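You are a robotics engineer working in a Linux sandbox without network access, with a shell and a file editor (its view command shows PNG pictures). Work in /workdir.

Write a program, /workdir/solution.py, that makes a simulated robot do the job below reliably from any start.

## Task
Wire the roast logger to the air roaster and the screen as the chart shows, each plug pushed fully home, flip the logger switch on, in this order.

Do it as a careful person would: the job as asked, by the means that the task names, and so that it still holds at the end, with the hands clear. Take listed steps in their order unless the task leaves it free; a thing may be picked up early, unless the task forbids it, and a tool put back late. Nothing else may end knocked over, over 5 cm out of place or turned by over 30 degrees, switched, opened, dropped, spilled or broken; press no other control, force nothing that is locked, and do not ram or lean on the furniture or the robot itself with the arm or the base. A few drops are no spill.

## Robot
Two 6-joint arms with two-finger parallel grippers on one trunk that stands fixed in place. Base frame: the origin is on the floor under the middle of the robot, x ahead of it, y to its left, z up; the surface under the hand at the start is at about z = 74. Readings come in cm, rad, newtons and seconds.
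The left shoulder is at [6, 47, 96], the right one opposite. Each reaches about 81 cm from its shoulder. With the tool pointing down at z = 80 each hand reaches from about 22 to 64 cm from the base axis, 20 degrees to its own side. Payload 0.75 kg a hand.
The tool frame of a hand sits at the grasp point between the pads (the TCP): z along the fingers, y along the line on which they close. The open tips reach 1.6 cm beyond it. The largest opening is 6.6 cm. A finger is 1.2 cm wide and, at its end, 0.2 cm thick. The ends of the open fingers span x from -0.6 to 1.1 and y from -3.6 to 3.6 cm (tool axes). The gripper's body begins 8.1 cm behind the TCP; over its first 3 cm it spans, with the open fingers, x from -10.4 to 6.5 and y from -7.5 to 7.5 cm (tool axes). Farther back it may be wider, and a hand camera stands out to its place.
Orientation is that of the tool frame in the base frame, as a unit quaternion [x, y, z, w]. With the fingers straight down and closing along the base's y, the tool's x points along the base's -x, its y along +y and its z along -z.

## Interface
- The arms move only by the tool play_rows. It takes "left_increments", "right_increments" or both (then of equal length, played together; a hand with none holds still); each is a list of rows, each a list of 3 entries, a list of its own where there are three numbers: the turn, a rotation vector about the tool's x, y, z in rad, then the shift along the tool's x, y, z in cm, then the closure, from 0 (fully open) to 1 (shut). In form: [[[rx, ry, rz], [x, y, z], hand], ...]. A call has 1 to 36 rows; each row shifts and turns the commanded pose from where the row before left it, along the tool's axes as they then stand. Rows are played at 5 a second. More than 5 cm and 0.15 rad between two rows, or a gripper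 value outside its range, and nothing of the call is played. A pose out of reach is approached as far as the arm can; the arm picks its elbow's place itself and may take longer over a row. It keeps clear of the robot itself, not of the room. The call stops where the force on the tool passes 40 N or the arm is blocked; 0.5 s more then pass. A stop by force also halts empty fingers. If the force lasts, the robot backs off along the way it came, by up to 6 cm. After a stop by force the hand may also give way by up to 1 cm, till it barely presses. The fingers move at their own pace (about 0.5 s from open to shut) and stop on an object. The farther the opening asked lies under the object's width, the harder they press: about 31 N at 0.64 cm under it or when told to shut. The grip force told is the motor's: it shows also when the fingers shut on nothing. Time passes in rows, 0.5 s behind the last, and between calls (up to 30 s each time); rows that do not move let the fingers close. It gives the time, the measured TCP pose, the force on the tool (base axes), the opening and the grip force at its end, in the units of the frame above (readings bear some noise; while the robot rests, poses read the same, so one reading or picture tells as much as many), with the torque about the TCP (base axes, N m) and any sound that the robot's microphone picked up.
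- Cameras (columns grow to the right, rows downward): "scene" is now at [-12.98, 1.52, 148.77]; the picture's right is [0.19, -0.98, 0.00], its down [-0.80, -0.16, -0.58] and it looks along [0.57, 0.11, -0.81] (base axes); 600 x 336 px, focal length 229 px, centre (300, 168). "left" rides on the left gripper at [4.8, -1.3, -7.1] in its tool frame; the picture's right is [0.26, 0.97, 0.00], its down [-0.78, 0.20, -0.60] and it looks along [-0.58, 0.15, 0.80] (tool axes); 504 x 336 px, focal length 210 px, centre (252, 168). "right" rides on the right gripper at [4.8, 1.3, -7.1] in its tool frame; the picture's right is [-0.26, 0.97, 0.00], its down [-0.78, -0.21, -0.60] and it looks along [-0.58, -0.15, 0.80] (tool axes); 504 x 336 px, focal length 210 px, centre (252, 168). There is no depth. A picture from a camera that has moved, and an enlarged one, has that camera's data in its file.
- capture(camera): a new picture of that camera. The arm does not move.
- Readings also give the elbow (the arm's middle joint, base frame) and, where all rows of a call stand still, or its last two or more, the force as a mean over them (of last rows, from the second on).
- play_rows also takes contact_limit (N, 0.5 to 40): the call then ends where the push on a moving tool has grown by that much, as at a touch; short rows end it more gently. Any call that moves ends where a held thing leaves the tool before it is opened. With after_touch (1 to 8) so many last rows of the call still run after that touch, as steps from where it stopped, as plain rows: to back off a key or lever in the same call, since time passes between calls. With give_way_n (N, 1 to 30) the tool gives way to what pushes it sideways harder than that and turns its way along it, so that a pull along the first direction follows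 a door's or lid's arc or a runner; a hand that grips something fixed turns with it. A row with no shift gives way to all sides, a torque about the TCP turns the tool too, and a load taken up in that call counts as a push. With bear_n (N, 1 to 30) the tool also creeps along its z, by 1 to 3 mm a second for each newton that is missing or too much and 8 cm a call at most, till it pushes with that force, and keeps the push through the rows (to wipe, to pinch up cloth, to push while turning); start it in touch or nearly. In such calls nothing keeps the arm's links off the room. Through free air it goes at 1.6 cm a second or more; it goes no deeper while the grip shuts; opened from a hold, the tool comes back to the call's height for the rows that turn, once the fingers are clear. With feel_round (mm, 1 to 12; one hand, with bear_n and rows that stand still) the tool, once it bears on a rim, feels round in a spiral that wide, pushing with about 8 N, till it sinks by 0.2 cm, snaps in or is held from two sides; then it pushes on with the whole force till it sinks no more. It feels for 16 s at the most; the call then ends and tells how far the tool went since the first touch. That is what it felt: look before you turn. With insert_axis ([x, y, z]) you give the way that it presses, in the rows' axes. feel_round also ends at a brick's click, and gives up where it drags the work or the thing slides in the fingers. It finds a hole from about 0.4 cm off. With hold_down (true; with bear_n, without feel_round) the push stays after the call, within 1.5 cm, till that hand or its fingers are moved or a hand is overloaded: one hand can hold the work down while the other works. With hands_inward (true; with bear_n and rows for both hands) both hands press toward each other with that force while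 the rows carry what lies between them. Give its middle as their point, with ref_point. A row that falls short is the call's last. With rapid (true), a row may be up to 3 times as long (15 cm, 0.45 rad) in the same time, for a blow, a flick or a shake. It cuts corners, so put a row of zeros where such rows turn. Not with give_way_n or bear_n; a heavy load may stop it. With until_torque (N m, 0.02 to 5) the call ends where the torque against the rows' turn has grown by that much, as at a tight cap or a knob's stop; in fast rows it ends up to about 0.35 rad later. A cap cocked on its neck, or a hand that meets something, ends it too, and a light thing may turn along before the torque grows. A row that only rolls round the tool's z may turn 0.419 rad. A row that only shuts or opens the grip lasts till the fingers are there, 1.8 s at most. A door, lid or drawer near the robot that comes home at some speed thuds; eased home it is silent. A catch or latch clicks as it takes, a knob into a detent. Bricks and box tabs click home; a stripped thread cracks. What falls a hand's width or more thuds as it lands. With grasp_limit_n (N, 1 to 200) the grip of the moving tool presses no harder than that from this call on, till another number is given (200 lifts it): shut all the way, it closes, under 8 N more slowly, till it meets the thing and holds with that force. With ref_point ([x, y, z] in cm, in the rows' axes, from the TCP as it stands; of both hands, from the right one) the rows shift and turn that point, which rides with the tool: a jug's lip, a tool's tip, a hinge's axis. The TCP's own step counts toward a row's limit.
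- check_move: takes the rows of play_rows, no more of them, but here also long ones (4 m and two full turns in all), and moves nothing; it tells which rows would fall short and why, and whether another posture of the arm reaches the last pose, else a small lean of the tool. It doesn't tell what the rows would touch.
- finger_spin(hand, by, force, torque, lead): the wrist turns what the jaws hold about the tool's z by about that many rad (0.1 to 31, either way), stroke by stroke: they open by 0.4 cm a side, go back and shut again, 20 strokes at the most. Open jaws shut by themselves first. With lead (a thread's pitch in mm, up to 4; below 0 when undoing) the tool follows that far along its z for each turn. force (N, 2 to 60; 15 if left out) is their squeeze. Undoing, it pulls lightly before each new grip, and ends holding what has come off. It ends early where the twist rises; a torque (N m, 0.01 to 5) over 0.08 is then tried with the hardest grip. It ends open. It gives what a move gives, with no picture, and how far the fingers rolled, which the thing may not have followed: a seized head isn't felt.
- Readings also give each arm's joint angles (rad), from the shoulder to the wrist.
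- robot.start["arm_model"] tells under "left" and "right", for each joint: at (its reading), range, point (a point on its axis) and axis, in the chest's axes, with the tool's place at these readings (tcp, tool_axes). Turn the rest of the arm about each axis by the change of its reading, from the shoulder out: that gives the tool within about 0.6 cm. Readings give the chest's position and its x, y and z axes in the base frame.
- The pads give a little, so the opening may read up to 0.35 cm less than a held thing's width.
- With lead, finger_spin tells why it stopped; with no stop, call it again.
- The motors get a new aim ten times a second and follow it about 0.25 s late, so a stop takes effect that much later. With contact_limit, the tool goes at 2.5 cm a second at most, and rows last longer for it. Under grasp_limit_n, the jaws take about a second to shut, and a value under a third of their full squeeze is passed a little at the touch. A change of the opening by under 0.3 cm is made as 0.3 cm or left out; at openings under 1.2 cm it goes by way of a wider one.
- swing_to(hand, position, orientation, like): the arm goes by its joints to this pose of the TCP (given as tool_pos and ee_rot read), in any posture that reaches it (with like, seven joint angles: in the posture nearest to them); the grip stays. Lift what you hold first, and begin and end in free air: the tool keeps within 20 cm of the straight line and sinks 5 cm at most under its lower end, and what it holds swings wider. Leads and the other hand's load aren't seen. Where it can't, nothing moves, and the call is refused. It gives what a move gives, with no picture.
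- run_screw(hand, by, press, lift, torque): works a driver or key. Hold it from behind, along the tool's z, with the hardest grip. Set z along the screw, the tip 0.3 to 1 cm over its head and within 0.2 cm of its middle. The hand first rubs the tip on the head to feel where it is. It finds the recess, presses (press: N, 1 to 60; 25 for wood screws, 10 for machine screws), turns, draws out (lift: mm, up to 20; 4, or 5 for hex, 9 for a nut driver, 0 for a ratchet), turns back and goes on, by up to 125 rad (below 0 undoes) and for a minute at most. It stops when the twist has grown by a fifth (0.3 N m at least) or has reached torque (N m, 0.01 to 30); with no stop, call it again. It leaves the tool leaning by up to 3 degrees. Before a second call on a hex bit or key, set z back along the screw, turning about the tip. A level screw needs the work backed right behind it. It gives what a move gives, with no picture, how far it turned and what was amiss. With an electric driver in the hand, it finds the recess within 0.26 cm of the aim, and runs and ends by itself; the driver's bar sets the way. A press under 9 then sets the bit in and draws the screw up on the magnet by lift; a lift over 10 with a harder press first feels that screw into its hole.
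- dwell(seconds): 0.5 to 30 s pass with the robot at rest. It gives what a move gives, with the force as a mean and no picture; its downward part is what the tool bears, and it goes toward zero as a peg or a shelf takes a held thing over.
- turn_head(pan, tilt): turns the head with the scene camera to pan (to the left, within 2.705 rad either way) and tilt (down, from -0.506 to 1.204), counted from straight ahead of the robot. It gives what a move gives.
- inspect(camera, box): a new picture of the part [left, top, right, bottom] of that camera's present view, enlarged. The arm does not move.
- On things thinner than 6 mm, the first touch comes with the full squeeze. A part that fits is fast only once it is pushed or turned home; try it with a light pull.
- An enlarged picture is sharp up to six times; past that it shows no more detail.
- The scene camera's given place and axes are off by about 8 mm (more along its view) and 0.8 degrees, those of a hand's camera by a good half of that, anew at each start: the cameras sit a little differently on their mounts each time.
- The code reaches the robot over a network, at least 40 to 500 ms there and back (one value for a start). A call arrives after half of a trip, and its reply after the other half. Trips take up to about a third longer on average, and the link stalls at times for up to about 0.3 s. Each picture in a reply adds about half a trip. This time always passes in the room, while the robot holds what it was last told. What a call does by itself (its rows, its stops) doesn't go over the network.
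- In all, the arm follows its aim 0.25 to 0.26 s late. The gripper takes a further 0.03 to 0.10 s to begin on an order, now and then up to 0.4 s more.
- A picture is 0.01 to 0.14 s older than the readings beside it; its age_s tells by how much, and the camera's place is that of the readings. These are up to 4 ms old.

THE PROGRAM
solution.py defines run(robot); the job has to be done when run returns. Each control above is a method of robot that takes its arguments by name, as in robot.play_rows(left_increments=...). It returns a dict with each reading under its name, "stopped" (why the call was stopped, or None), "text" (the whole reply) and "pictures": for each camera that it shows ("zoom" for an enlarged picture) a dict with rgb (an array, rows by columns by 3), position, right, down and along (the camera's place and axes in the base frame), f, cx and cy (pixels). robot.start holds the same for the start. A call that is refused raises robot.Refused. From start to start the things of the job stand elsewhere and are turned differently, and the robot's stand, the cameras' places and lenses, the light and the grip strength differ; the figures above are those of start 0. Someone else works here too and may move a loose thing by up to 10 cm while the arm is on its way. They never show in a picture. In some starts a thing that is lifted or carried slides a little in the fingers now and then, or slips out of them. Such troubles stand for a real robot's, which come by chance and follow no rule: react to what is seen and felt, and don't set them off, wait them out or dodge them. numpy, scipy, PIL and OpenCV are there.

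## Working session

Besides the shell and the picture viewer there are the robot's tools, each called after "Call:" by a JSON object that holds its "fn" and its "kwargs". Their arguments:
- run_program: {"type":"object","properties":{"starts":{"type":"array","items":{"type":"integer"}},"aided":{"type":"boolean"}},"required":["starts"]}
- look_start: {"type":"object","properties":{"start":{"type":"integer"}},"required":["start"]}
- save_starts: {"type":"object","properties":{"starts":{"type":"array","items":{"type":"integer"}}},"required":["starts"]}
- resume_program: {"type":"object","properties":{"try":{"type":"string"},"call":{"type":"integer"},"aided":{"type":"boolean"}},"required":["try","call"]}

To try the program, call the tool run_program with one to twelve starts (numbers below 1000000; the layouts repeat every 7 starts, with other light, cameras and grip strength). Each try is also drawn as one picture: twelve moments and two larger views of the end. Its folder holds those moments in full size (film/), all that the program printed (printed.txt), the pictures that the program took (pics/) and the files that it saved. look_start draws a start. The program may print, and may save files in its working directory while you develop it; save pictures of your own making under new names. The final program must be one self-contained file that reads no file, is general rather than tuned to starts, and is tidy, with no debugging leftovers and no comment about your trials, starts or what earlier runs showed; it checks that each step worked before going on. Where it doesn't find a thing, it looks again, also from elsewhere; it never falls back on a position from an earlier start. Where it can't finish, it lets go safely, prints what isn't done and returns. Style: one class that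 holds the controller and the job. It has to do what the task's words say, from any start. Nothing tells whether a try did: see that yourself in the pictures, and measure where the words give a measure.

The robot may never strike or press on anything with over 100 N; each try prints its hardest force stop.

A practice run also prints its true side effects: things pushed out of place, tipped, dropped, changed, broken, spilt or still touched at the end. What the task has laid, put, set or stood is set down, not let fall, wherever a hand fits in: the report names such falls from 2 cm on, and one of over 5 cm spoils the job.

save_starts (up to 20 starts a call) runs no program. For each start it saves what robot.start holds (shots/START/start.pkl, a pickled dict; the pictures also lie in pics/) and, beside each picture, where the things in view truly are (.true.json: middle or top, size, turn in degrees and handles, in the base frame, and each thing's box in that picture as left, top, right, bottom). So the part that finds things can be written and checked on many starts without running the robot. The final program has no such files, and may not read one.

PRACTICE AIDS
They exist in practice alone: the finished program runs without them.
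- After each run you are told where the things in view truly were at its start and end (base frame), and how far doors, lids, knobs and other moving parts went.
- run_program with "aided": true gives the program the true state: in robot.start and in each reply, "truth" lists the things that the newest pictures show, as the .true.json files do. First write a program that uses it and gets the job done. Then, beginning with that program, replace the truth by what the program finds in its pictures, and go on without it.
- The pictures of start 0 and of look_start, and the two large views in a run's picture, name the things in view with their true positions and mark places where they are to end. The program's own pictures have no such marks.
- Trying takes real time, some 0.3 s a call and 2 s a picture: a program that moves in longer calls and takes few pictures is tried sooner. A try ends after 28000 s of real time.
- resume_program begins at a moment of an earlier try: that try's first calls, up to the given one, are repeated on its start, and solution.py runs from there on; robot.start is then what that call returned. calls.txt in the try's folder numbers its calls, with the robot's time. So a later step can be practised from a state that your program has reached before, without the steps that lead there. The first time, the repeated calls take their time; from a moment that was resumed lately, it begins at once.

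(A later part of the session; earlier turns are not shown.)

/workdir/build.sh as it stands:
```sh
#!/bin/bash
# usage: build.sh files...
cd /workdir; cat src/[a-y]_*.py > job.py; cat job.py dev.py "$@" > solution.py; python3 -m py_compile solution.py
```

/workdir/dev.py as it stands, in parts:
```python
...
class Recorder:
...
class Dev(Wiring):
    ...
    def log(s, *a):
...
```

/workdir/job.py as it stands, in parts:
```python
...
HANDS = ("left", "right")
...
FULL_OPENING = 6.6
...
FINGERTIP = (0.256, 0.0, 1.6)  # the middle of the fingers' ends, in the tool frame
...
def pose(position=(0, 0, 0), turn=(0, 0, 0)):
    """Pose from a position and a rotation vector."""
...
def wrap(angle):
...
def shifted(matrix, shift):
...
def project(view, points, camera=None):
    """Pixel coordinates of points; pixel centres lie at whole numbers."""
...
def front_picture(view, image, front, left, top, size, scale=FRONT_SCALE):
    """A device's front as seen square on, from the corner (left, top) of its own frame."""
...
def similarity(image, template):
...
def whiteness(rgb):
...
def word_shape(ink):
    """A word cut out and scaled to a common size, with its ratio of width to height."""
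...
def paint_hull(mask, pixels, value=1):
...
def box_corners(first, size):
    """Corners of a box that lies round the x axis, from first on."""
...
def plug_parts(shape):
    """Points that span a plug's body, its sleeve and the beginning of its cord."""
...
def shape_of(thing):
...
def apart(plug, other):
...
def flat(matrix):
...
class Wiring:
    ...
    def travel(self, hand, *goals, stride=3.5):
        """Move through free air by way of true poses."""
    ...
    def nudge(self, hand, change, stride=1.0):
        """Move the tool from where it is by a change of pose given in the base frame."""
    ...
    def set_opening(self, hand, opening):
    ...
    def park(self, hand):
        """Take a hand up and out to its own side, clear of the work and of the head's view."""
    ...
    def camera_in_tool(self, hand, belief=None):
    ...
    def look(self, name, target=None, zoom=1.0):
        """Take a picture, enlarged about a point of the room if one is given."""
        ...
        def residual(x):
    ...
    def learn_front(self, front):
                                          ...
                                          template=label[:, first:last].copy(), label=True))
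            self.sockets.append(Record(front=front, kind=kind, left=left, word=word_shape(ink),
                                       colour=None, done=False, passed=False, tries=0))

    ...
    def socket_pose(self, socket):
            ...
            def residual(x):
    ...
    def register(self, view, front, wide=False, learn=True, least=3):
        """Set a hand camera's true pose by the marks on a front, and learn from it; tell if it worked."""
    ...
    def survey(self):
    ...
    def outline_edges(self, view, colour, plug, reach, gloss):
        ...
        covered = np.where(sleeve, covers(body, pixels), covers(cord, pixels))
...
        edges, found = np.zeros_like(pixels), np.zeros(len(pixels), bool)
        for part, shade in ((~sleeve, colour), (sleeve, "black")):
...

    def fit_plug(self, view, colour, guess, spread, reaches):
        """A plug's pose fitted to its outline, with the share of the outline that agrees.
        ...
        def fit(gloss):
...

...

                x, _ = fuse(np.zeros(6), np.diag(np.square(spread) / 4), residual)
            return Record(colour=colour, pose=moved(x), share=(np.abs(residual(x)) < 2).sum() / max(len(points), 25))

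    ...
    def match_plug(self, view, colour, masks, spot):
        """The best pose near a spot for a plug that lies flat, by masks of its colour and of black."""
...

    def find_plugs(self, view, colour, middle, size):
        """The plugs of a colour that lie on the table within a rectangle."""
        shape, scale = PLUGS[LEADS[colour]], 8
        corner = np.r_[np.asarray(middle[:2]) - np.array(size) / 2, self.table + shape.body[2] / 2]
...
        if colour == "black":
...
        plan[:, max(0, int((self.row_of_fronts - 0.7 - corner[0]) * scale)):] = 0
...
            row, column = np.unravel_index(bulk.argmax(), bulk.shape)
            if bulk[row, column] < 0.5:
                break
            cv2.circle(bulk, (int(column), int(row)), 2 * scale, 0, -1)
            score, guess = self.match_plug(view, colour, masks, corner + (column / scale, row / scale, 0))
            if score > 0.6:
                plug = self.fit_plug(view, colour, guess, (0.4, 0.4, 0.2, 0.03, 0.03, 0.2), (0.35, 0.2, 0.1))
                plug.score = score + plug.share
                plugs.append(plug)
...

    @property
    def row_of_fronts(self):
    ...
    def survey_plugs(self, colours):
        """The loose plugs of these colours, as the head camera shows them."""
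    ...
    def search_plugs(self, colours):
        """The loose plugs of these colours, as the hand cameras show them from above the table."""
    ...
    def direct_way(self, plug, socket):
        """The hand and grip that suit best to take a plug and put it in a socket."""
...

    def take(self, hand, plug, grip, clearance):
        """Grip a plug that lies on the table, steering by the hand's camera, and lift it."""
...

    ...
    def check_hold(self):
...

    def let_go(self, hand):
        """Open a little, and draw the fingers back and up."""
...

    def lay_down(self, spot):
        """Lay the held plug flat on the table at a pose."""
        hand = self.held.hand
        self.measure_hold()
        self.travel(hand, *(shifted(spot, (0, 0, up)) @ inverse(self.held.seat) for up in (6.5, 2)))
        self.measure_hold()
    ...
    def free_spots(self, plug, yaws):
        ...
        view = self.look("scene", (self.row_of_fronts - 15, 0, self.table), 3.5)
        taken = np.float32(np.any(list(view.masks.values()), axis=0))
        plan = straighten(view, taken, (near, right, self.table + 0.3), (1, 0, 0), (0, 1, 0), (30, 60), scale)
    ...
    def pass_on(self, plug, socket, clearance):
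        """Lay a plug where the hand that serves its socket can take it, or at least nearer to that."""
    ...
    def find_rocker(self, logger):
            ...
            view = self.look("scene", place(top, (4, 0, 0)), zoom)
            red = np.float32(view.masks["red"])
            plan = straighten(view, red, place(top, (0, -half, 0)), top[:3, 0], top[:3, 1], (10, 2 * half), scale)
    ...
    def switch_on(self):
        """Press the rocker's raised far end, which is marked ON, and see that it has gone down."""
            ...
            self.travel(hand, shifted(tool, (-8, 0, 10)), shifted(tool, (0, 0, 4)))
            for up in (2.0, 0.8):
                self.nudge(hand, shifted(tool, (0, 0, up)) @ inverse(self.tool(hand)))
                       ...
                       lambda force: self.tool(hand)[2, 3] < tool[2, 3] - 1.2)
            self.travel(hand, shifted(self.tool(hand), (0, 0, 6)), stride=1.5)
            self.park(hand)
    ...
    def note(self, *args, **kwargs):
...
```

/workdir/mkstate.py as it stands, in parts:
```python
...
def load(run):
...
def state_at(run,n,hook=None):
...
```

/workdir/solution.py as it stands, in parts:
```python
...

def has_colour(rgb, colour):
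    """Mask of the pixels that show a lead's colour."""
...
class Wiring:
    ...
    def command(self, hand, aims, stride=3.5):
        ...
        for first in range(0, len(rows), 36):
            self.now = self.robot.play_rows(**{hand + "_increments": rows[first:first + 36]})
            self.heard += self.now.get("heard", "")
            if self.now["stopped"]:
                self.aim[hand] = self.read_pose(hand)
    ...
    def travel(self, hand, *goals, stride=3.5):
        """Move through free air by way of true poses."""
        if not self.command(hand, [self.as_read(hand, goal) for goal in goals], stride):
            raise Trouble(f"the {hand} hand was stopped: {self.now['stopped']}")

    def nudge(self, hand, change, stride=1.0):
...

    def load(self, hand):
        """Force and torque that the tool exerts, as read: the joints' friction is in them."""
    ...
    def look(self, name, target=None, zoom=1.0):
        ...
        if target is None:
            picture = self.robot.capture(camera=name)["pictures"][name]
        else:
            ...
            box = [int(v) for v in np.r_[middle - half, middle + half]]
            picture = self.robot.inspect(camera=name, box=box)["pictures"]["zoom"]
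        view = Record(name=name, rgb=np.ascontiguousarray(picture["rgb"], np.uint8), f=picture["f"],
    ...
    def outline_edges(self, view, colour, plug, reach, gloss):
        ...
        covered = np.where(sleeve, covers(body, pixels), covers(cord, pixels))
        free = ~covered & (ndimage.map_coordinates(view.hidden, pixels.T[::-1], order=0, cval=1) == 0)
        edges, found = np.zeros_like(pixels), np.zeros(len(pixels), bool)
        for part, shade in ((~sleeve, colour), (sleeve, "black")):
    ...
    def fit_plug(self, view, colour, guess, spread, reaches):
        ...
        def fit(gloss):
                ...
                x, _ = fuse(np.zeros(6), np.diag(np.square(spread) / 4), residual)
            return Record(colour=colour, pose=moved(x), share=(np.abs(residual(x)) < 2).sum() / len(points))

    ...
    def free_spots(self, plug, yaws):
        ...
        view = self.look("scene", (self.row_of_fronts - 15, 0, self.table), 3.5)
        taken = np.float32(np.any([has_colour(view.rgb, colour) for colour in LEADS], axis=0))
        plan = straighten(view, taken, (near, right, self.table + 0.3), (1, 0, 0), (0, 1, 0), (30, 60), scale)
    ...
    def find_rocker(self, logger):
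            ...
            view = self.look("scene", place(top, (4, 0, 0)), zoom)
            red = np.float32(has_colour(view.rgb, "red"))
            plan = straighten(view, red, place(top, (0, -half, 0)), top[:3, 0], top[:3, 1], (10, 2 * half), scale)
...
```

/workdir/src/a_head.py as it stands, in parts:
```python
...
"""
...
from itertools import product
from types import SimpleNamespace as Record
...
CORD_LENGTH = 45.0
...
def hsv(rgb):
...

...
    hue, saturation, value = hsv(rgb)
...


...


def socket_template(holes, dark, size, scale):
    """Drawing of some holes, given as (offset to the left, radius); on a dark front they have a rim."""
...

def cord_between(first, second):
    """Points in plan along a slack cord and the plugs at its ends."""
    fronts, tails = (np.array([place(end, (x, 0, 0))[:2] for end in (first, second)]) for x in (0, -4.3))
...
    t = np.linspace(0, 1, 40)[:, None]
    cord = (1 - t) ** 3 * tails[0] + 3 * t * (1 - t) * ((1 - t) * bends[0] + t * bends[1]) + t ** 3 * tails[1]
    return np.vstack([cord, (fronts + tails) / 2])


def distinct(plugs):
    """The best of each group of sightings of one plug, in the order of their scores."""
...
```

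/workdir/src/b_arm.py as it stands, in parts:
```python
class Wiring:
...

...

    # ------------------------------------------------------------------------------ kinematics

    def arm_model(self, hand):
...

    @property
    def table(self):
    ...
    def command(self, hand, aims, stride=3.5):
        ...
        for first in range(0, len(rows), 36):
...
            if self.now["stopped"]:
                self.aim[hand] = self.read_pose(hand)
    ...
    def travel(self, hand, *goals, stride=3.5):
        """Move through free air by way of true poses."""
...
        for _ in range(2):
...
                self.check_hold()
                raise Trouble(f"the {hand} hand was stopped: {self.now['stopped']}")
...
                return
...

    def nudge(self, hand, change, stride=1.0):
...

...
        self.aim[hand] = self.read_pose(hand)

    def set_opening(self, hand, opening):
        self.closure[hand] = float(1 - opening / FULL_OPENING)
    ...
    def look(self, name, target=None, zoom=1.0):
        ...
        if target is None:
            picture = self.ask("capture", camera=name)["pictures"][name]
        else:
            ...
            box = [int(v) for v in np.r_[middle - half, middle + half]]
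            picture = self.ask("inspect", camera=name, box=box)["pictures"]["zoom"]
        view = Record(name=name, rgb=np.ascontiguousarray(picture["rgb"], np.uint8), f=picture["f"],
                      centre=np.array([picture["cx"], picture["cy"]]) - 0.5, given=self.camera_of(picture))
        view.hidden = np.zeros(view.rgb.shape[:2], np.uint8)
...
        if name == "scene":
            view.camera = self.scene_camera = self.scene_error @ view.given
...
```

View /workdir/v/a.png

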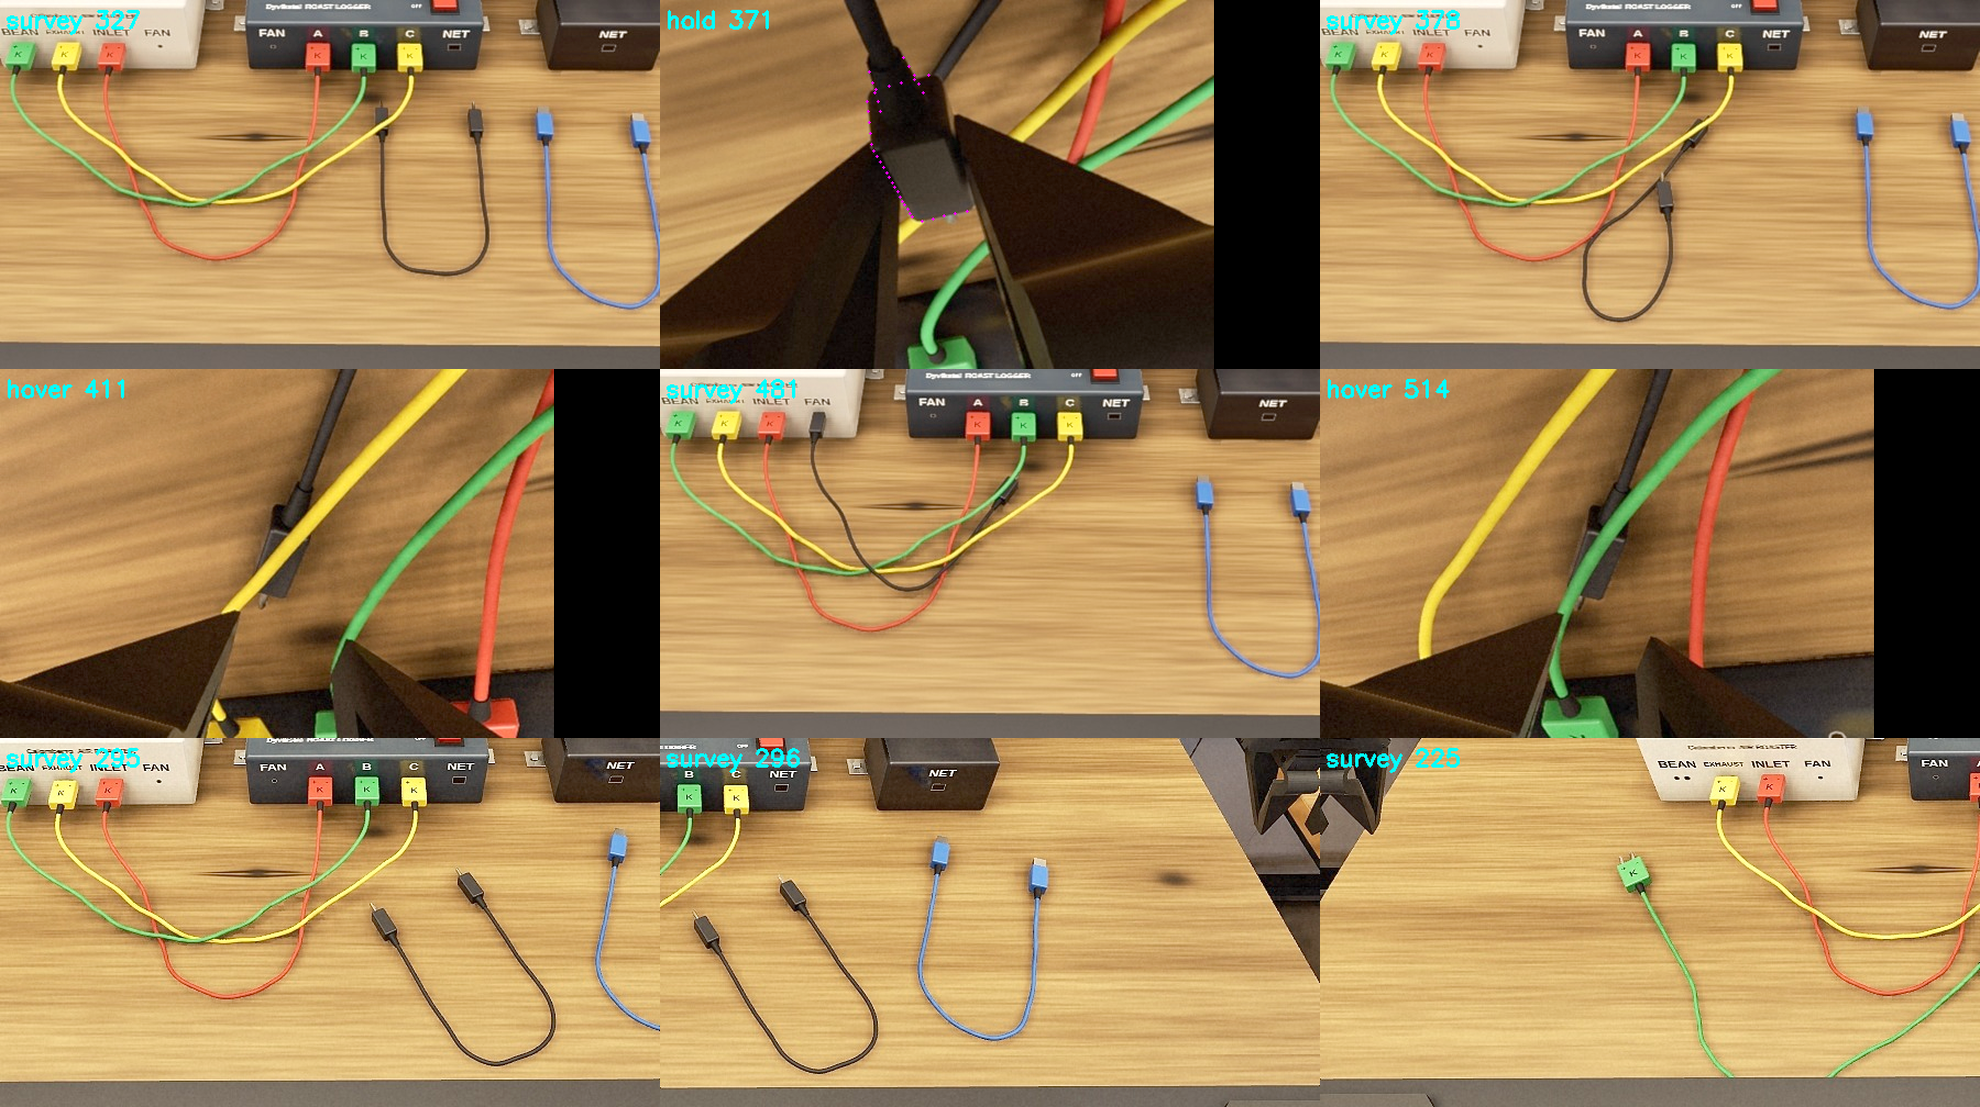

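```bash
cd /workdir && python3 - <<'E'
p='src/a_head.py'; s=open(p).read()
import re
s=re.sub(r'STIFFNESS = .*\n','',s)
i=s.index('def cord_between'); j=s.index('def distinct')
s=s[:i]+'''def cord_between(first, second):
    """Points in plan along a slack cord and the plugs at its ends."""
    fronts, tails = (np.array([place(end, (x, 0, 0))[:2] for end in (first, second)]) for x in (0, -4.3))
    span = np.linalg.norm(tails[0] - tails[1])
    slack = 0.14 * np.sqrt(max(0.0, CORD_LENGTH ** 2 - span ** 2))
    bends = tails + slack * (tails - fronts) + 0.27 * span / CORD_LENGTH * (tails[::-1] - tails)
    t = np.linspace(0, 1, 40)[:, None]
    cord = (1 - t) ** 3 * tails[0] + 3 * t * (1 - t) * ((1 - t) * bends[0] + t * bends[1]) + t ** 3 * tails[1]
    return np.vstack([cord, (fronts + tails) / 2])


'''+s[j:]
s=s.replace('from itertools import product','from functools import cache\nfrom itertools import product')
i=s.index('def has_colour'); j=s.index('def socket_template')
s=s[:i]+'''def colour_masks(rgb):
    """For each lead's colour, a mask of the pixels that show it."""
    hue, saturation, value = hsv(rgb)
    wooden = (np.abs(hue - 17) < 7) & (saturation > 0.3) & (value > 0.6 * np.percentile(value, 80))
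    wood_hue, wood_value = (np.median(channel[wooden]) if wooden.any() else 0 for channel in (hue, value))
    masks = {"black": (value < 0.33 * wood_value) | ((value < 0.7 * wood_value) & (saturation < 0.4))}
    for colour, width, least in (("red", 6, 0.5), ("yellow", 6, 0.5), ("green", 20, 0.3), ("blue", 14, 0.35)):
        masks[colour] = (np.abs((hue - HUES[colour] + 90) % 180 - 90) <= width) & (saturation > least) & (value > 70)
    masks["yellow"] &= hue >= wood_hue + 3.5
    return masks


def other_cords(view, colour):
    """Mask of the coloured cords and plugs that may hide a plug of this colour."""
    return np.any([opened(mask, 2) for shade, mask in view.masks.items() if shade not in (colour, "black")], axis=0)


'''+s[j:]
open(p,'w').write(s)

p='src/b_arm.py'; s=open(p).read()
i=s.index('    def load(self'); j=s.index('    def set_opening')
s=s[:i]+'''    def bear(self, hand, direction, force, **options):
        """Creep along a direction of the base frame till the tool pushes with a force."""
        axis = self.tool(hand)[:3, :3].T @ direction
        rows = [[[0, 0, 0], [0, 0, 0], self.closure[hand]]] * 10
        self.now = self.ask("play_rows", bear_n=force, insert_axis=axis.tolist(), **{hand + "_increments": rows}, **options)
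        self.aim[hand] = self.read_pose(hand)

'''+s[j:]
s=s.replace('''            self.now = self.robot.play_rows(**{hand + "_increments": rows[first:first + 36]})
            self.heard += self.now.get("heard", "")
''','''            self.now = self.ask("play_rows", **{hand + "_increments": rows[first:first + 36]})
''')
s=s.replace('''    # ------------------------------------------------------------------------------ kinematics
''','''    def ask(self, control, **arguments):
        """Call one of the robot's controls, and keep what it heard meanwhile."""
        reply = getattr(self.robot, control)(**arguments)
        self.heard += reply.get("heard", "")
        return reply

    # ------------------------------------------------------------------------------ kinematics
''')
s=s.replace('''        if not self.command(hand, [self.as_read(hand, goal) for goal in goals], stride):
            raise Trouble(f"the {hand} hand was stopped: {self.now['stopped']}")
''','''        aims = [self.as_read(hand, goal) for goal in goals]
        for _ in range(2):
            if not self.command(hand, aims, stride):
                self.check_hold()
                raise Trouble(f"the {hand} hand was stopped: {self.now['stopped']}")
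            miss = inverse(self.aim[hand]) @ self.read_pose(hand)
            if np.linalg.norm(miss[:3, 3]) < 2.5 and np.linalg.norm(turn_of(miss)) < 0.12:
                return
            self.note("short", miss=miss[:3, 3], r=turn_of(miss))
            self.aim[hand], aims = self.read_pose(hand), aims[-1:]
        raise Trouble(f"the {hand} hand did not get where it was sent")
''')
s=s.replace('self.robot.capture(camera=name)','self.ask("capture", camera=name)').replace('self.robot.inspect(camera=name, box=box)','self.ask("inspect", camera=name, box=box)')
s=s.replace('''        view.hidden = np.zeros(view.rgb.shape[:2], np.uint8)
''','''        view.hidden = np.zeros(view.rgb.shape[:2], np.uint8)
        view.masks = colour_masks(view.rgb)
''')
open(p,'w').write(s)

p='src/d_plugs.py'; s=open(p).read()
s=s.replace('''        free = ~covered & (ndimage.map_coordinates(view.hidden, pixels.T[::-1], order=0, cval=1) == 0)
''','''        hidden = view.hidden | cv2.dilate(np.uint8(other_cords(view, colour)), disc(5))
        free = ~covered & (ndimage.map_coordinates(hidden, pixels.T[::-1], order=0, cval=1) == 0)
''')
s=s.replace('''share=(np.abs(residual(x)) < 2).sum() / len(points))''','''share=(np.abs(residual(x)) < 2).sum() / max(len(points), 25))''')
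i=s.index('    def find_plugs'); j=s.index('    @property')
s=s[:i]+'''    def find_plugs(self, view, colour, middle, size):
        """The plugs of a colour that lie on the table within a rectangle."""
        shape, scale = PLUGS[LEADS[colour]], 8
        corner = np.r_[np.asarray(middle[:2]) - np.array(size) / 2, self.table + shape.body[2] / 2]
        detail = view.f / np.linalg.norm(view.camera[:3, 3] - np.r_[middle[:2], self.table])
        unknown = cv2.dilate(np.uint8(other_cords(view, colour)), disc(3)) > 0
        masks = [np.float32(view.masks[shade] > view.hidden) for shade in (colour, "black")]
        masks = [np.where(unknown, blur(mask * ~unknown, 0.3 * detail) / (blur(~unknown, 0.3 * detail) + 0.02), mask)
                 for mask in masks]
        plan = straighten(view, masks[0], corner - (3, 3, 0), (1, 0, 0), (0, 1, 0), np.add(size, 6), scale)
        plan = blur(plan, 0.15 * scale) > 0.5
        if colour == "black":
            plan = plan > cv2.dilate(opened(plan, 3.2 * scale), disc(scale))
        plan = plan[3 * scale:-3 * scale, 3 * scale:-3 * scale]
        plan[:, max(0, int((self.row_of_fronts - 0.7 - corner[0]) * scale)):] = 0
        shown = straighten(view, np.ones_like(view.hidden), corner, (1, 0, 0), (0, 1, 0), size, scale, cv2.BORDER_CONSTANT)
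        bulk, plugs = blur(opened(plan * shown, 0.9 * scale), 0.6 * scale), []
        for _ in range(12):
            row, column = np.unravel_index(bulk.argmax(), bulk.shape)
            if bulk[row, column] < 0.5:
                break
            cv2.circle(bulk, (int(column), int(row)), 2 * scale, 0, -1)
            score, guess = self.match_plug(view, colour, masks, corner + (column / scale, row / scale, 0))
            if score > 0.6:
                plug = self.fit_plug(view, colour, guess, (0.4, 0.4, 0.2, 0.03, 0.03, 0.2), (0.35, 0.2, 0.1))
                plug.score = score + plug.share
                plugs.append(plug)
        return distinct([plug for plug in plugs if plug.score > 1.3])

'''+s[j:]
open(p,'w').write(s)
p='src/e_take.py'; s=open(p).read()
s=s.replace("np.any([has_colour(view.rgb, colour) for colour in LEADS], axis=0)","np.any(list(view.masks.values()), axis=0)")
open(p,'w').write(s)
p='src/g_switch.py'; s=open(p).read()
s=s.replace('has_colour(view.rgb, "red")','view.masks["red"]')
open(p,'w').write(s)
E
grep -n has_colour src/*.py; cat src/[a-y]_*.py > job.py
cat > t7.py <<'E'
# offline check of find_plugs on the saved survey views
import sys,time,pickle,os
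from vw import *
import mkstate
def belief(run):
    f='/workdir/v/%s.bel'%run
    if not os.path.exists(f):
        w=mkstate.state_at(run,49); pickle.dump((w.belief,[fr.first for fr in w.fronts]),open(f,'wb'))
    w=Wiring.__new__(Wiring); w.belief,firsts=pickle.load(open(f,'rb')); w.fronts=[Record(first=i) for i in firsts]; return w
if __name__=='__main__':
  for a in sys.argv[1:]:
    run,ns=a.split(':'); w=belief(run); vs=views(run)
    for n in ns.split(','):
        k=min(range(len(vs)),key=lambda i:abs(vs[i].n-int(n))); t=time.time(); plugs=[]
        if vs[k].tag=='survey':
            while k and vs[k-1].tag=='survey' and vs[k-1].n==vs[k].n-1: k-=1
            for v,y in zip(vs[k:k+3],(34,0,-34)):
                dec(v); v.masks=colour_masks(v.rgb)
                for c in LEADS: plugs+=w.find_plugs(v,c,(w.row_of_fronts-17,y),(34,44))
        else:
            v=dec(vs[k]); v.masks=colour_masks(v.rgb); m=on_plane(v,np.array([252,168]),level((0,0,74.7)))
            for c in LEADS: plugs+=w.find_plugs(v,c,m,(9,9))
        print(run,vs[k].tag,vs[k].n,'%.1fs'%(time.time()-t),' | '.join('%s %.1f,%.1f y%d s%.2f/%.2f'%(p.colour[:3],*middle_of(p)[:2],np.degrees(yaw_of(p.pose)),p.score,p.share) for p in distinct(plugs)))
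E
python3 t7.py 014_start16:49,240,327,378,411,481,514 014_start14:49,205,225,295
```

```text
014_start16 survey 48 2.4s gre 46.3,33.9 y21 s2.07/0.92 | yel 48.9,-1.1 y11 s2.05/0.96 | red 49.1,15.4 y6 s2.02/0.93 | blu 44.8,-32.8 y-6 s1.99/0.96 | bla 46.3,-15.5 y0 s1.95/0.98 | yel 47.0,8.7 y12 s1.91/0.81 | gre 42.9,43.3 y22 s1.83/0.69 | bla 46.5,-5.5 y-1 s1.82/0.92 | blu 45.8,-22.9 y-8 s1.81/0.79 | red 48.4,25.4 y7 s1.70/0.63
014_start16 survey 239 1.5s gre 37.5,-0.8 y-38 s2.04/0.88 | blu 44.8,-32.8 y-7 s2.02/0.98 | bla 46.3,-15.5 y-1 s1.93/0.96 | blu 45.8,-22.9 y-8 s1.87/0.83 | bla 46.5,-5.5 y0 s1.81/0.97 | gre 42.5,42.3 y56 s1.77/0.63
014_start16 survey 326 1.4s blu 44.8,-32.8 y-7 s1.99/0.94 | bla 46.3,-15.5 y-1 s1.89/0.98 | bla 46.5,-5.5 y0 s1.82/1.00 | blu 45.8,-22.9 y-8 s1.82/0.79
014_start16 survey 377 1.2s blu 44.8,-32.8 y-6 s2.00/0.96 | blu 45.8,-22.9 y-8 s1.88/0.85 | bla 44.9,-4.9 y-33 s1.82/1.00 | bla 37.1,-1.5 y6 s1.79/0.79
014_start16 hover 411 0.2s bla 44.9,-4.9 y-33 s2.01/1.00
014_start16 survey 480 0.9s blu 44.8,-32.8 y-6 s1.99/0.96 | bla 46.5,-1.8 y-31 s1.93/0.96 | blu 45.8,-22.9 y-8 s1.84/0.81
014_start16 hover 514 0.3s bla 46.3,-1.7 y-31 s2.03/1.00
014_start14 survey 48 2.0s blu 47.4,-30.6 y-19 s2.05/0.98 | bla 42.4,-14.4 y25 s2.04/0.98 | bla 38.1,-5.4 y25 s2.02/1.00 | gre 38.9,28.8 y-34 s2.00/0.84 | red 46.8,17.7 y-14 s1.97/0.88 | yel 48.9,-2.6 y4 s1.97/0.97 | gre 44.5,37.0 y-35 s1.96/0.84 | red 49.5,27.3 y-15 s1.95/0.84 | yel 48.1,7.4 y4 s1.83/0.86 | blu 44.1,-40.1 y-21 s1.71/0.69
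014_start14 survey 204 1.2s gre 32.0,25.7 y-64 s2.04/0.91 | bla 42.4,-14.4 y26 s2.04/1.00 | blu 47.4,-30.6 y-19 s2.03/0.98 | bla 38.1,-5.4 y25 s2.01/0.98 | gre 44.6,37.0 y-35 s1.96/0.83 | blu 44.1,-40.1 y-22 s1.70/0.69
014_start14 survey 225 1.2s gre 44.5,36.7 y32 s2.09/0.97 | blu 47.4,-30.6 y-19 s2.08/1.00 | bla 42.4,-14.4 y25 s2.02/1.00 | gre 35.4,-0.9 y-41 s2.00/0.87 | bla 38.1,-5.4 y25 s1.97/0.96 | blu 44.1,-40.1 y-22 s1.67/0.67
014_start14 survey 294 1.0s blu 47.4,-30.6 y-18 s2.07/1.00 | bla 42.4,-14.4 y25 s2.04/1.00 | bla 38.1,-5.4 y25 s2.02/1.00 | blu 44.1,-40.1 y-22 s1.68/0.67
```

```bash
cd /workdir && python3 - <<'E'
p='src/e_take.py'; s=open(p).read()
i=s.index('    def take(self'); j=s.index('    def let_go(self')
s=s[:i]+'''    def descend(self, hand, tool, *backs):
        """Go by steps along the fingers' direction toward a pose of the tool."""
        for back in backs:
            if not self.nudge(hand, tool @ pose((0, 0, -back)) @ inverse(self.tool(hand))):
                raise Trouble(f"the {hand} hand was stopped on its way down")

    def take(self, hand, plug, grip, clearance):
        """Grip a plug that lies on the table, steering by the hand's camera, and lift it.

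        The fingers go down shut and open just above the plug, so that no cord gets between them."""
        self.closure[hand] = 0.95
        self.travel(hand, *(flat(plug.pose) @ grip @ pose((0, 0, -back)) for back in (13, 8)))
        view = self.look(hand, middle_of(plug), 2)
        same = [other for other in self.find_plugs(view, plug.colour, middle_of(plug), (9, 9))
                if apart(plug, other) < 2 and abs(wrap(yaw_of(other.pose) - yaw_of(plug.pose))) < 0.35]
        self.note("hover", view=view, plugs=same)
        if not same:
            raise Trouble(f"the {plug.colour} plug is not where it was seen")
        plug = same[0]
        self.descend(hand, flat(plug.pose) @ grip, 3.5, 1.8)
        self.set_opening(hand, shape_of(plug).body[1] + 2 * clearance)
        view = self.look(hand, middle_of(plug), 3)
        plug = self.fit_plug(view, plug.colour, plug.pose, (0.4, 0.4, 0.15, 0.03, 0.03, 0.2), (0.3, 0.15, 0.08))
        self.note("near", view=view, plugs=[plug], share=plug.share, p=plug.pose[:3, 3], off=(inverse(flat(plug.pose) @ grip) @ self.tool(hand))[:3, 3])
        if plug.share < 0.4:
            raise Trouble(f"the {plug.colour} plug is not in front of the fingers")
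        self.descend(hand, flat(plug.pose) @ grip, 0.8, 0)
        self.note("miss", d=(inverse(flat(plug.pose) @ grip) @ self.tool(hand))[:3, 3])
        self.shut_on(hand, plug)
        here = self.tool(hand)
        lifted = shifted(here, (min(0.0, self.row_of_fronts - 10 - here[0, 3]), 0, 6.5))
        self.travel(hand, here @ pose((0, 0, -2.5)), lifted)

    def shut_on(self, hand, plug):
        width = self.set_opening(hand, 0)
        self.note("shut", width=width)
        if abs(width + 0.08 - shape_of(plug).body[1]) > 0.15:
            raise Trouble(f"the fingers did not close on the {plug.colour} plug alone")
        self.held = Record(hand=hand, colour=plug.colour, seat=inverse(self.tool(hand)) @ plug.pose, seen=False)

    def check_hold(self):
        if self.held and self.now[self.held.hand + "_width"] < 0.8:
            colour, self.held = self.held.colour, None
            raise Trouble(f"the {colour} plug slipped out of the fingers")

    def measure_hold(self):
        """See how the plug sits in the fingers, since it may slide there; gives the picture."""
        self.check_hold()
        held = self.held
        view = self.look(held.hand, place(self.tool(held.hand) @ held.seat, (-0.3, 0, 0)), 2.3)
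        guess = view.camera @ inverse(self.camera_in_tool(held.hand)) @ held.seat
        plug = self.fit_plug(view, held.colour, guess, (0.3, 0.15, 0.2, 0.04, 0.15, 0.06), (0.2, 0.1, 0.06))
        if plug.share < 0.75:
            guesses = [guess @ pose((x - 1.5, 0, z), (0, pitch, 0)) @ pose((1.5, 0, 0))
                       for x, z, pitch in product((-0.5, 0, 0.5), (-0.4, 0), (-0.3, 0, 0.3))]
            other = max((self.fit_plug(view, held.colour, other, (0.5, 0.1, 0.4, 0.04, 0.3, 0.04), (0.3, 0.15, 0.06))
                         for other in guesses), key=lambda plug: plug.share)
            plug = other if other.share > plug.share + 0.15 else plug
        # The distance from the camera shows only in the outline's size, so small changes of it are not trusted.
        shift = plug.pose[:3, 3] - guess[:3, 3]
        ray = guess[:3, 3] - view.camera[:3, 3]
        along = shift @ ray / np.linalg.norm(ray)
        across = np.sqrt(max(0.0, shift @ shift - along ** 2))
        change = inverse(guess) @ plug.pose
        slid = across > 0.08 or abs(along) > 0.35 or np.linalg.norm(turn_of(change)) > 0.07
        self.note("hold", view=view, plugs=[plug], share=plug.share, along=along, across=across, r=turn_of(change), slid=slid)
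        if plug.share > 0.55 and (slid or not held.seen):
            held.seat, held.seen = held.seat @ change, True
        return view

'''+s[j:]
s=s.replace('''        self.measure_hold()
        self.travel(hand, *(shifted(spot, (0, 0, up)) @ inverse(self.held.seat) for up in (6.5, 2)))''','''        self.measure_hold()
        self.travel(hand, *(shifted(spot, (0, 0, up)) @ inverse(self.held.seat) for up in (6.5, 2)))''')
open(p,'w').write(s)

p='src/g_switch.py'; s=open(p).read()
i=s.index('            for up in (2.0, 0.8):'); j=s.index('            self.travel(hand, shifted(self.tool(hand), (0, 0, 6))')
s=s[:i]+'''            for up in (2.0, 0.7, 0.0):
                self.nudge(hand, shifted(tool, (0, 0, up)) @ inverse(self.tool(hand)))
            self.heard = ""
            for force in (6, 14, 28):
                self.bear(hand, np.array([0, 0, -1.0]), force)
                self.note("press", force=force, at=(inverse(rocker.pose) @ self.tool(hand) @ pose(heel))[:3, 3], heard=self.heard)
                if self.heard:
                    break
'''+s[j:]
open(p,'w').write(s)

p='src/c_survey.py'; s=open(p).read()
s=s.replace('''Record(front=front, kind=kind, left=left, word=word_shape(ink),
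                                       colour=None, done=False, passed=False, tries=0))''','''Record(front=front, kind=kind, left=left, pixel=pixel, word=word_shape(ink),
                                       colour=None, done=False, ajar=None, passed=False, tries=0))''')
open(p,'w').write(s)
E
cat > src/f_insert.py <<'E'
    # ------------------------------------------------------------------------------ plugging in

    def sight(self, socket):
        """What takes the tool's pose as reckoned to its pose as the camera shows it against the socket."""
        view = self.measure_hold()
        shape, plug = shape_of(self.held), self.tool(self.held.hand) @ self.held.seat
        for part in plug_parts(shape) + (box_corners(0, shape.nose),):
            paint_hull(view.hidden, project(view, place(plug, part)))
        reckoned = view.camera
        self.register(view, socket.front, learn=False, least=1)
        return view.camera @ inverse(reckoned)

    def held_pose(self, correction=np.eye(4)):
        return correction @ self.tool(self.held.hand) @ self.held.seat

    def line_up(self, socket):
        """Carry the held plug to its socket, and by sight bring its tip just before the mouth."""
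        hand, home = self.held.hand, self.socket_pose(socket)

        def before(gap, up=0.0):
            return home @ pose((-shape_of(socket).nose[0] - gap, 0, up))

        self.measure_hold()
        self.travel(hand, *(before(*stop) @ inverse(self.held.seat) for stop in ((7, 3.5), (6, 0.5), (3.5, 0))))
        for gap in (2.2, 1.2, 0.5):
            plug = self.held_pose(self.sight(socket))
            self.note("line", tip=(inverse(before(0)) @ plug)[:3, 3], r=turn_of(inverse(home) @ plug))
            moved = self.nudge(hand, before(gap) @ inverse(plug), 0.5)
            self.check_hold()
            if not moved:
                raise Trouble(f"the {hand} hand was stopped in front of the socket")

    def grip_in_socket(self, hand, socket, gap, grip, backs):
        """Grip a plug that sits in its socket, a little deeper than the table allows."""
        plug = Record(colour=socket.colour, pose=self.socket_pose(socket) @ pose((-gap, 0, 0)))
        self.held = None
        self.set_opening(hand, shape_of(plug).body[1] + 0.9)
        self.descend(hand, plug.pose @ pose((-0.1, 0, -0.25)) @ grip, *backs)
        self.shut_on(hand, plug)
        self.held.seen = True

    def push_home(self, socket, grip):
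        """Feel the held plug into its socket and push till it snaps home, then let go; tell if it entered."""
        hand, home, nose = self.held.hand, self.socket_pose(socket), shape_of(socket).nose[0]
        self.heard = ""
        for force in (15, 22, 30, 30, 30):
            self.note("start", p=(inverse(home) @ self.held_pose())[:3, 3])
            self.bear(hand, home[:3, 0], force, feel_round=4)
            gap = -(inverse(home) @ self.held_pose(self.sight(socket)))[0, 3]
            self.note("pushed", force=force, gap=gap, heard=self.heard, p=(inverse(home) @ self.held_pose())[:3, 3], why=str(self.now["stopped"])[28:130])
            if gap < (0.6 if "snap" in self.heard else 0.1 if force == 30 else -np.inf):
                socket.done = True
                break
            if gap > nose - 0.25:
                return False
            if place(self.held.seat @ grip, FINGERTIP)[0] - FINGERTIP[0] > 0.3:
                self.grip_in_socket(hand, socket, gap, grip, (1.5, 0.5, 0))
        self.let_go(hand)
        if not socket.done:
            raise Trouble(f"the {socket.colour} plug does not go home")
        return True

    def plug_in(self, socket, grip):
        for _ in range(3):
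            self.line_up(socket)
            if self.push_home(socket, grip):
                return
            self.travel(self.held.hand, shifted(self.tool(self.held.hand), (-4, 0, 1)), stride=1.0)
        raise Trouble(f"the {socket.colour} plug does not enter its socket")

    def push_again(self, socket):
        """Push home a plug that was left part way in."""
        plug = Record(colour=socket.colour, pose=self.socket_pose(socket) @ pose((-socket.ajar, 0, 0)))
        way = self.direct_way(plug, socket)
        self.closure[way.hand] = 1 - (shape_of(plug).body[1] + 0.9) / FULL_OPENING
        self.travel(way.hand, *(plug.pose @ way.grip @ pose((0, 0, -back)) for back in (12, 6)))
        self.grip_in_socket(way.hand, socket, socket.ajar, way.grip, (3, 1, 0))
        if self.push_home(socket, way.grip):
            socket.ajar = None
        else:
            raise Trouble(f"the {socket.colour} plug came out of its socket")

    def inspect_sockets(self):
        """See from the head which sockets hold a plug, and whether any has come loose."""
        for hand in HANDS:
            self.park(hand)
        for front in self.fronts:
            view = self.look("scene", place(front.pose, (0, 0, 0)), 6)
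            for socket in self.sockets:
                if socket.front is not front:
                    continue
                upright = front.pose @ pose(turn=(0, np.pi / 2, 0))
                home = level(on_plane(front.view, socket.pixel, upright), yaw_of(front.pose))
                bare = front_picture(front.view, whiteness(front.view.rgb), home, 1.1, 0.8, (2.2, 1.6), 20)
                now = front_picture(view, whiteness(view.rgb), home, 1.3, 1.0, (2.6, 2.0), 20)
                plug = max((self.fit_plug(view, socket.colour, home @ pose((-gap, 0, 0)),
                                          (0.6, 0.1, 0.02, 0.02, 0.01, 0.05), (0.3, 0.15, 0.1))
                            for gap in (0.1, 0.6, 1.1)), key=lambda plug: plug.share)
                gap = -(inverse(home) @ plug.pose)[0, 3]
                self.note("inspect", view=view, plugs=[plug], colour=socket.colour, like=similarity(now, bare).max(), share=plug.share, gap=gap)
                if similarity(now, bare).max() > 0.7:
                    socket.done, socket.ajar = False, None
                elif not socket.done or (plug.share > 0.6 and gap > 0.45):
                    socket.done, socket.ajar = False, float(np.clip(gap, 0.2, 1.2))

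E
cat > src/h_job.py <<'E'
    # ------------------------------------------------------------------------------ the job

    def possible_moves(self, plugs, sockets):
        """Pair the loose plugs with empty sockets, the left one of a lead with its left one."""
        moves = []
        for colour in LEADS:
            empty = [socket for socket in sockets if socket.colour == colour]
            loose = [plug for plug in plugs if plug.colour == colour][:len(empty)]
            costs = [[(plug.pose[1, 3] - self.socket_pose(socket)[1, 3]) ** 2 for socket in empty] for plug in loose]
            pairs = zip(*linear_sum_assignment(np.reshape(costs, (len(loose), len(empty)))))
            moves += [Record(plug=loose[i], socket=empty[j]) for i, j in pairs]
        return moves

    def best_move(self, moves):
        """The move to begin with, so that over all of them the fewest plugs get under hanging cords."""
        def ends(colour, made):
            waiting = {id(move.socket): move.plug.pose for k, move in enumerate(moves) if k not in made}
            return [waiting.get(id(socket), self.socket_pose(socket)) for socket in self.sockets if socket.colour == colour]

        @cache
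        def cord(colour, made):
            return cord_between(*ends(colour, made))

        def hindrance(k, made):
            plug, total = moves[k].plug, 0.0
            for colour in {move.plug.colour for move in moves} - {plug.colour}:
                lead = frozenset(i for i in made if moves[i].plug.colour == colour)
                distance = np.linalg.norm(cord(colour, lead) - middle_of(plug)[:2], axis=1).min()
                total += np.exp(-(distance / 3) ** 2)
            first, second = ends(plug.colour, made | {k})
            loose = any(move.plug.colour == plug.colour and i not in made | {k} for i, move in enumerate(moves))
            return total + 0.3 * (loose and np.linalg.norm(first[:2, 3] - second[:2, 3]) > 33)

        @cache
        def rest(made):
            return min((hindrance(k, made) + rest(made | {k}) for k in range(len(moves)) if k not in made), default=0)

        costs = [hindrance(k, frozenset()) + rest(frozenset([k])) + 0.3 * move.socket.tries - 3 * move.socket.passed
                 for k, move in enumerate(moves)]
        return moves[int(np.argmin(costs))]

    def make_move(self, plug, socket):
        way = self.direct_way(plug, socket)
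        clearance = (0.5, 0.3, 0.7)[socket.tries % 3]
        self.note("move", colour=plug.colour, p=plug.pose[:3, 3], yaw=yaw_of(plug.pose), to=self.socket_pose(socket)[1, 3], hand=way.hand, ease=way.ease)
        was_passed, socket.passed = socket.passed, False
        if way.ease > 0:
            self.take(way.hand, plug, way.grip, clearance)
            self.plug_in(socket, way.grip)
        else:
            self.pass_on(plug, socket, clearance)
            socket.passed = True
            socket.tries += was_passed

    def let_go_safely(self):
        """Put down what is held, and take both hands out of the way."""
        for hand in HANDS:
            try:
                if self.held and self.held.hand == hand:
                    here = self.held_pose()
                    x = min(here[0, 3], self.row_of_fronts - 10)
                    self.lay_down(level((x, here[1, 3], self.table + shape_of(self.held).body[2] / 2), yaw_of(here)))
            except Trouble as trouble:
                print(trouble)
            if hand not in self.parked:
                self.let_go(hand)
                self.park(hand)

    def next_step(self, due):
        """Do one step toward filling these sockets; whatever fails counts as a try of its socket."""
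        socket = next((socket for socket in due if socket.ajar), None)
        try:
            if socket:
                return self.push_again(socket)
            colours = {socket.colour for socket in due}
            moves = (self.possible_moves(self.survey_plugs(colours), due)
                     or self.possible_moves(self.search_plugs(colours), due))
            if not moves:
                raise Trouble(f"no loose {' or '.join(colours)} plug was found")
            move = self.best_move(moves)
            socket = move.socket
            self.make_move(move.plug, socket)
        except Trouble as trouble:
            print(trouble)
            self.note("trouble", what=str(trouble))
            for failed in [socket] if socket else due:
                failed.tries += 1 if socket else 3
            self.let_go_safely()
            self.inspect_sockets()

    def wire(self):
        """Plug in the leads to the roaster, then the one to the screen, till all are seen to be in."""
        while True:
            empty = [socket for socket in self.sockets if not socket.done]
            due = [socket for socket in empty if socket.kind != "net"] or empty
            due = [socket for socket in due if socket.tries < 8]
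            if not due:
                return
            self.next_step(due)
            if all(socket.done for socket in self.sockets):
                self.inspect_sockets()
                for socket in self.sockets:
                    socket.tries += not socket.done

    def do_job(self):
        try:
            self.survey()
            self.wire()
            if all(socket.done for socket in self.sockets):
                self.switch_on()
        except (Trouble, self.robot.Refused) as trouble:
            print(trouble)
            self.let_go_safely()
        for colour in LEADS:
            if sum(socket.done for socket in self.sockets if socket.colour == colour) < 2:
                print(f"Not done: the {colour} lead is not plugged in at both ends.")
        print("All leads are in and the logger is on." if self.switched_on else "Not done: the logger is not on.")

E
cat > x_cls.py <<'E'
class Enough(BaseException): pass
class X(Dev):
    troubles = 0; limit = 5
    def hook(s, tag, kw):
        if 'view' in kw and tag != 'register':
            v = kw['view']; d = dict(vars(v), rgb=cv2.imencode('.jpg', v.rgb, [1, 92])[1], hidden=cv2.imencode('.png', v.hidden)[1]); d.pop('masks')
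            pickle.dump((tag, s.robot.n, d, [vars(p) for p in kw.get('plugs', [])]), s.vf); s.vf.flush()
        if tag in ('move', 'pushed', 'trouble') and 'truth' in s.now:
            s.log('  truth', ' | '.join('%s %.1f,%.1f,%.1f y%d t%d' % (t['name'][:3], *t['centre'], (t['yaw'] + 270) % 360 - 180, t['tilt']) for t in s.now['truth'] if 'plug' in t['name']))
        if tag == 'trouble':
            s.troubles += 1
            if s.troubles >= s.limit: raise Enough()
    def ask(s, control, **kw):
        r = Wiring.ask(s, control, **kw)
        if r.get('stopped') and 'bear_n' not in kw: s.log('STOP', r['stopped'])
        if r.get('heard'): s.log('HEARD', r['heard'])
        return r
E
cat > x_job.py <<'E'
def run(robot):
    w = X(Recorder(robot)); w.vf = open('views.pkl', 'wb')
    try: w.do_job()
    except Enough: print('enough')
    except Exception: print(traceback.format_exc()[-900:])
E
./build.sh x_cls.py x_job.py && cat > t8.py <<'E'
# order that the planner picks in each layout (static plugs)
import json,time,mkstate
from job import *
w=mkstate.state_at('014_start16',49); w.__class__=Wiring; w.heard=''
for s in range(7):
    t=json.load(open(f'shots/{s}/pics/000_scene.true.json'))['things']
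    plugs=[Record(colour=x['name'].split()[0],pose=level(x['centre'],np.radians(x['yaw']+90))@pose((1.5,0,0))) for x in t if 'plug' in x['name']]
    for so in w.sockets: so.done=False
    out=[]; t0=time.time()
    while True:
        due=[so for so in w.sockets if not so.done and so.kind!='net']
        if not due: break
        m=w.best_move(w.possible_moves(plugs,due)); m.socket.done=True; plugs=[p for p in plugs if p is not m.plug]
        out.append('%s%.0f>%.0f%s'%(m.plug.colour[:3],m.plug.pose[1,3],w.socket_pose(m.socket)[1,3],'*'*int(w.direct_way(m.plug,m.socket).ease<=0)))
    print(s,' '.join(out),'%.1fs'%(time.time()-t0))
E
python3 t8.py
```

```text
0 yel-2>-9 red28>24 red18>1 gre37>34 yel8>29 bla-13>6* bla-4>19* gre29>-4* 0.7s
1 gre29>34 yel-1>-9 red24>24 gre19>-4* red14>1 yel9>29 bla-17>6* bla-7>19* 0.7s
2 red26>24 gre44>34 yel9>29 bla-15>6* bla-5>19* yel-1>-9 red16>1 gre35>-4* 0.7s
3 gre39>34* red23>24 bla-9>19* yel-3>-9 gre29>-4* yel7>29 bla-18>6* red13>1 0.7s
4 red26>24 gre43>34* yel8>29 red16>1 bla-17>6* bla-7>19* yel-1>-9 gre33>-4* 0.7s
5 yel-2>-9 red25>24 gre45>34 red14>1 yel7>29 bla-19>6* bla-11>19* gre35>-4* 0.8s
6 red22>24 gre40>34* yel7>29 red13>1 bla-18>6* bla-8>19* yel-3>-9 gre31>-4* 0.7s
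```

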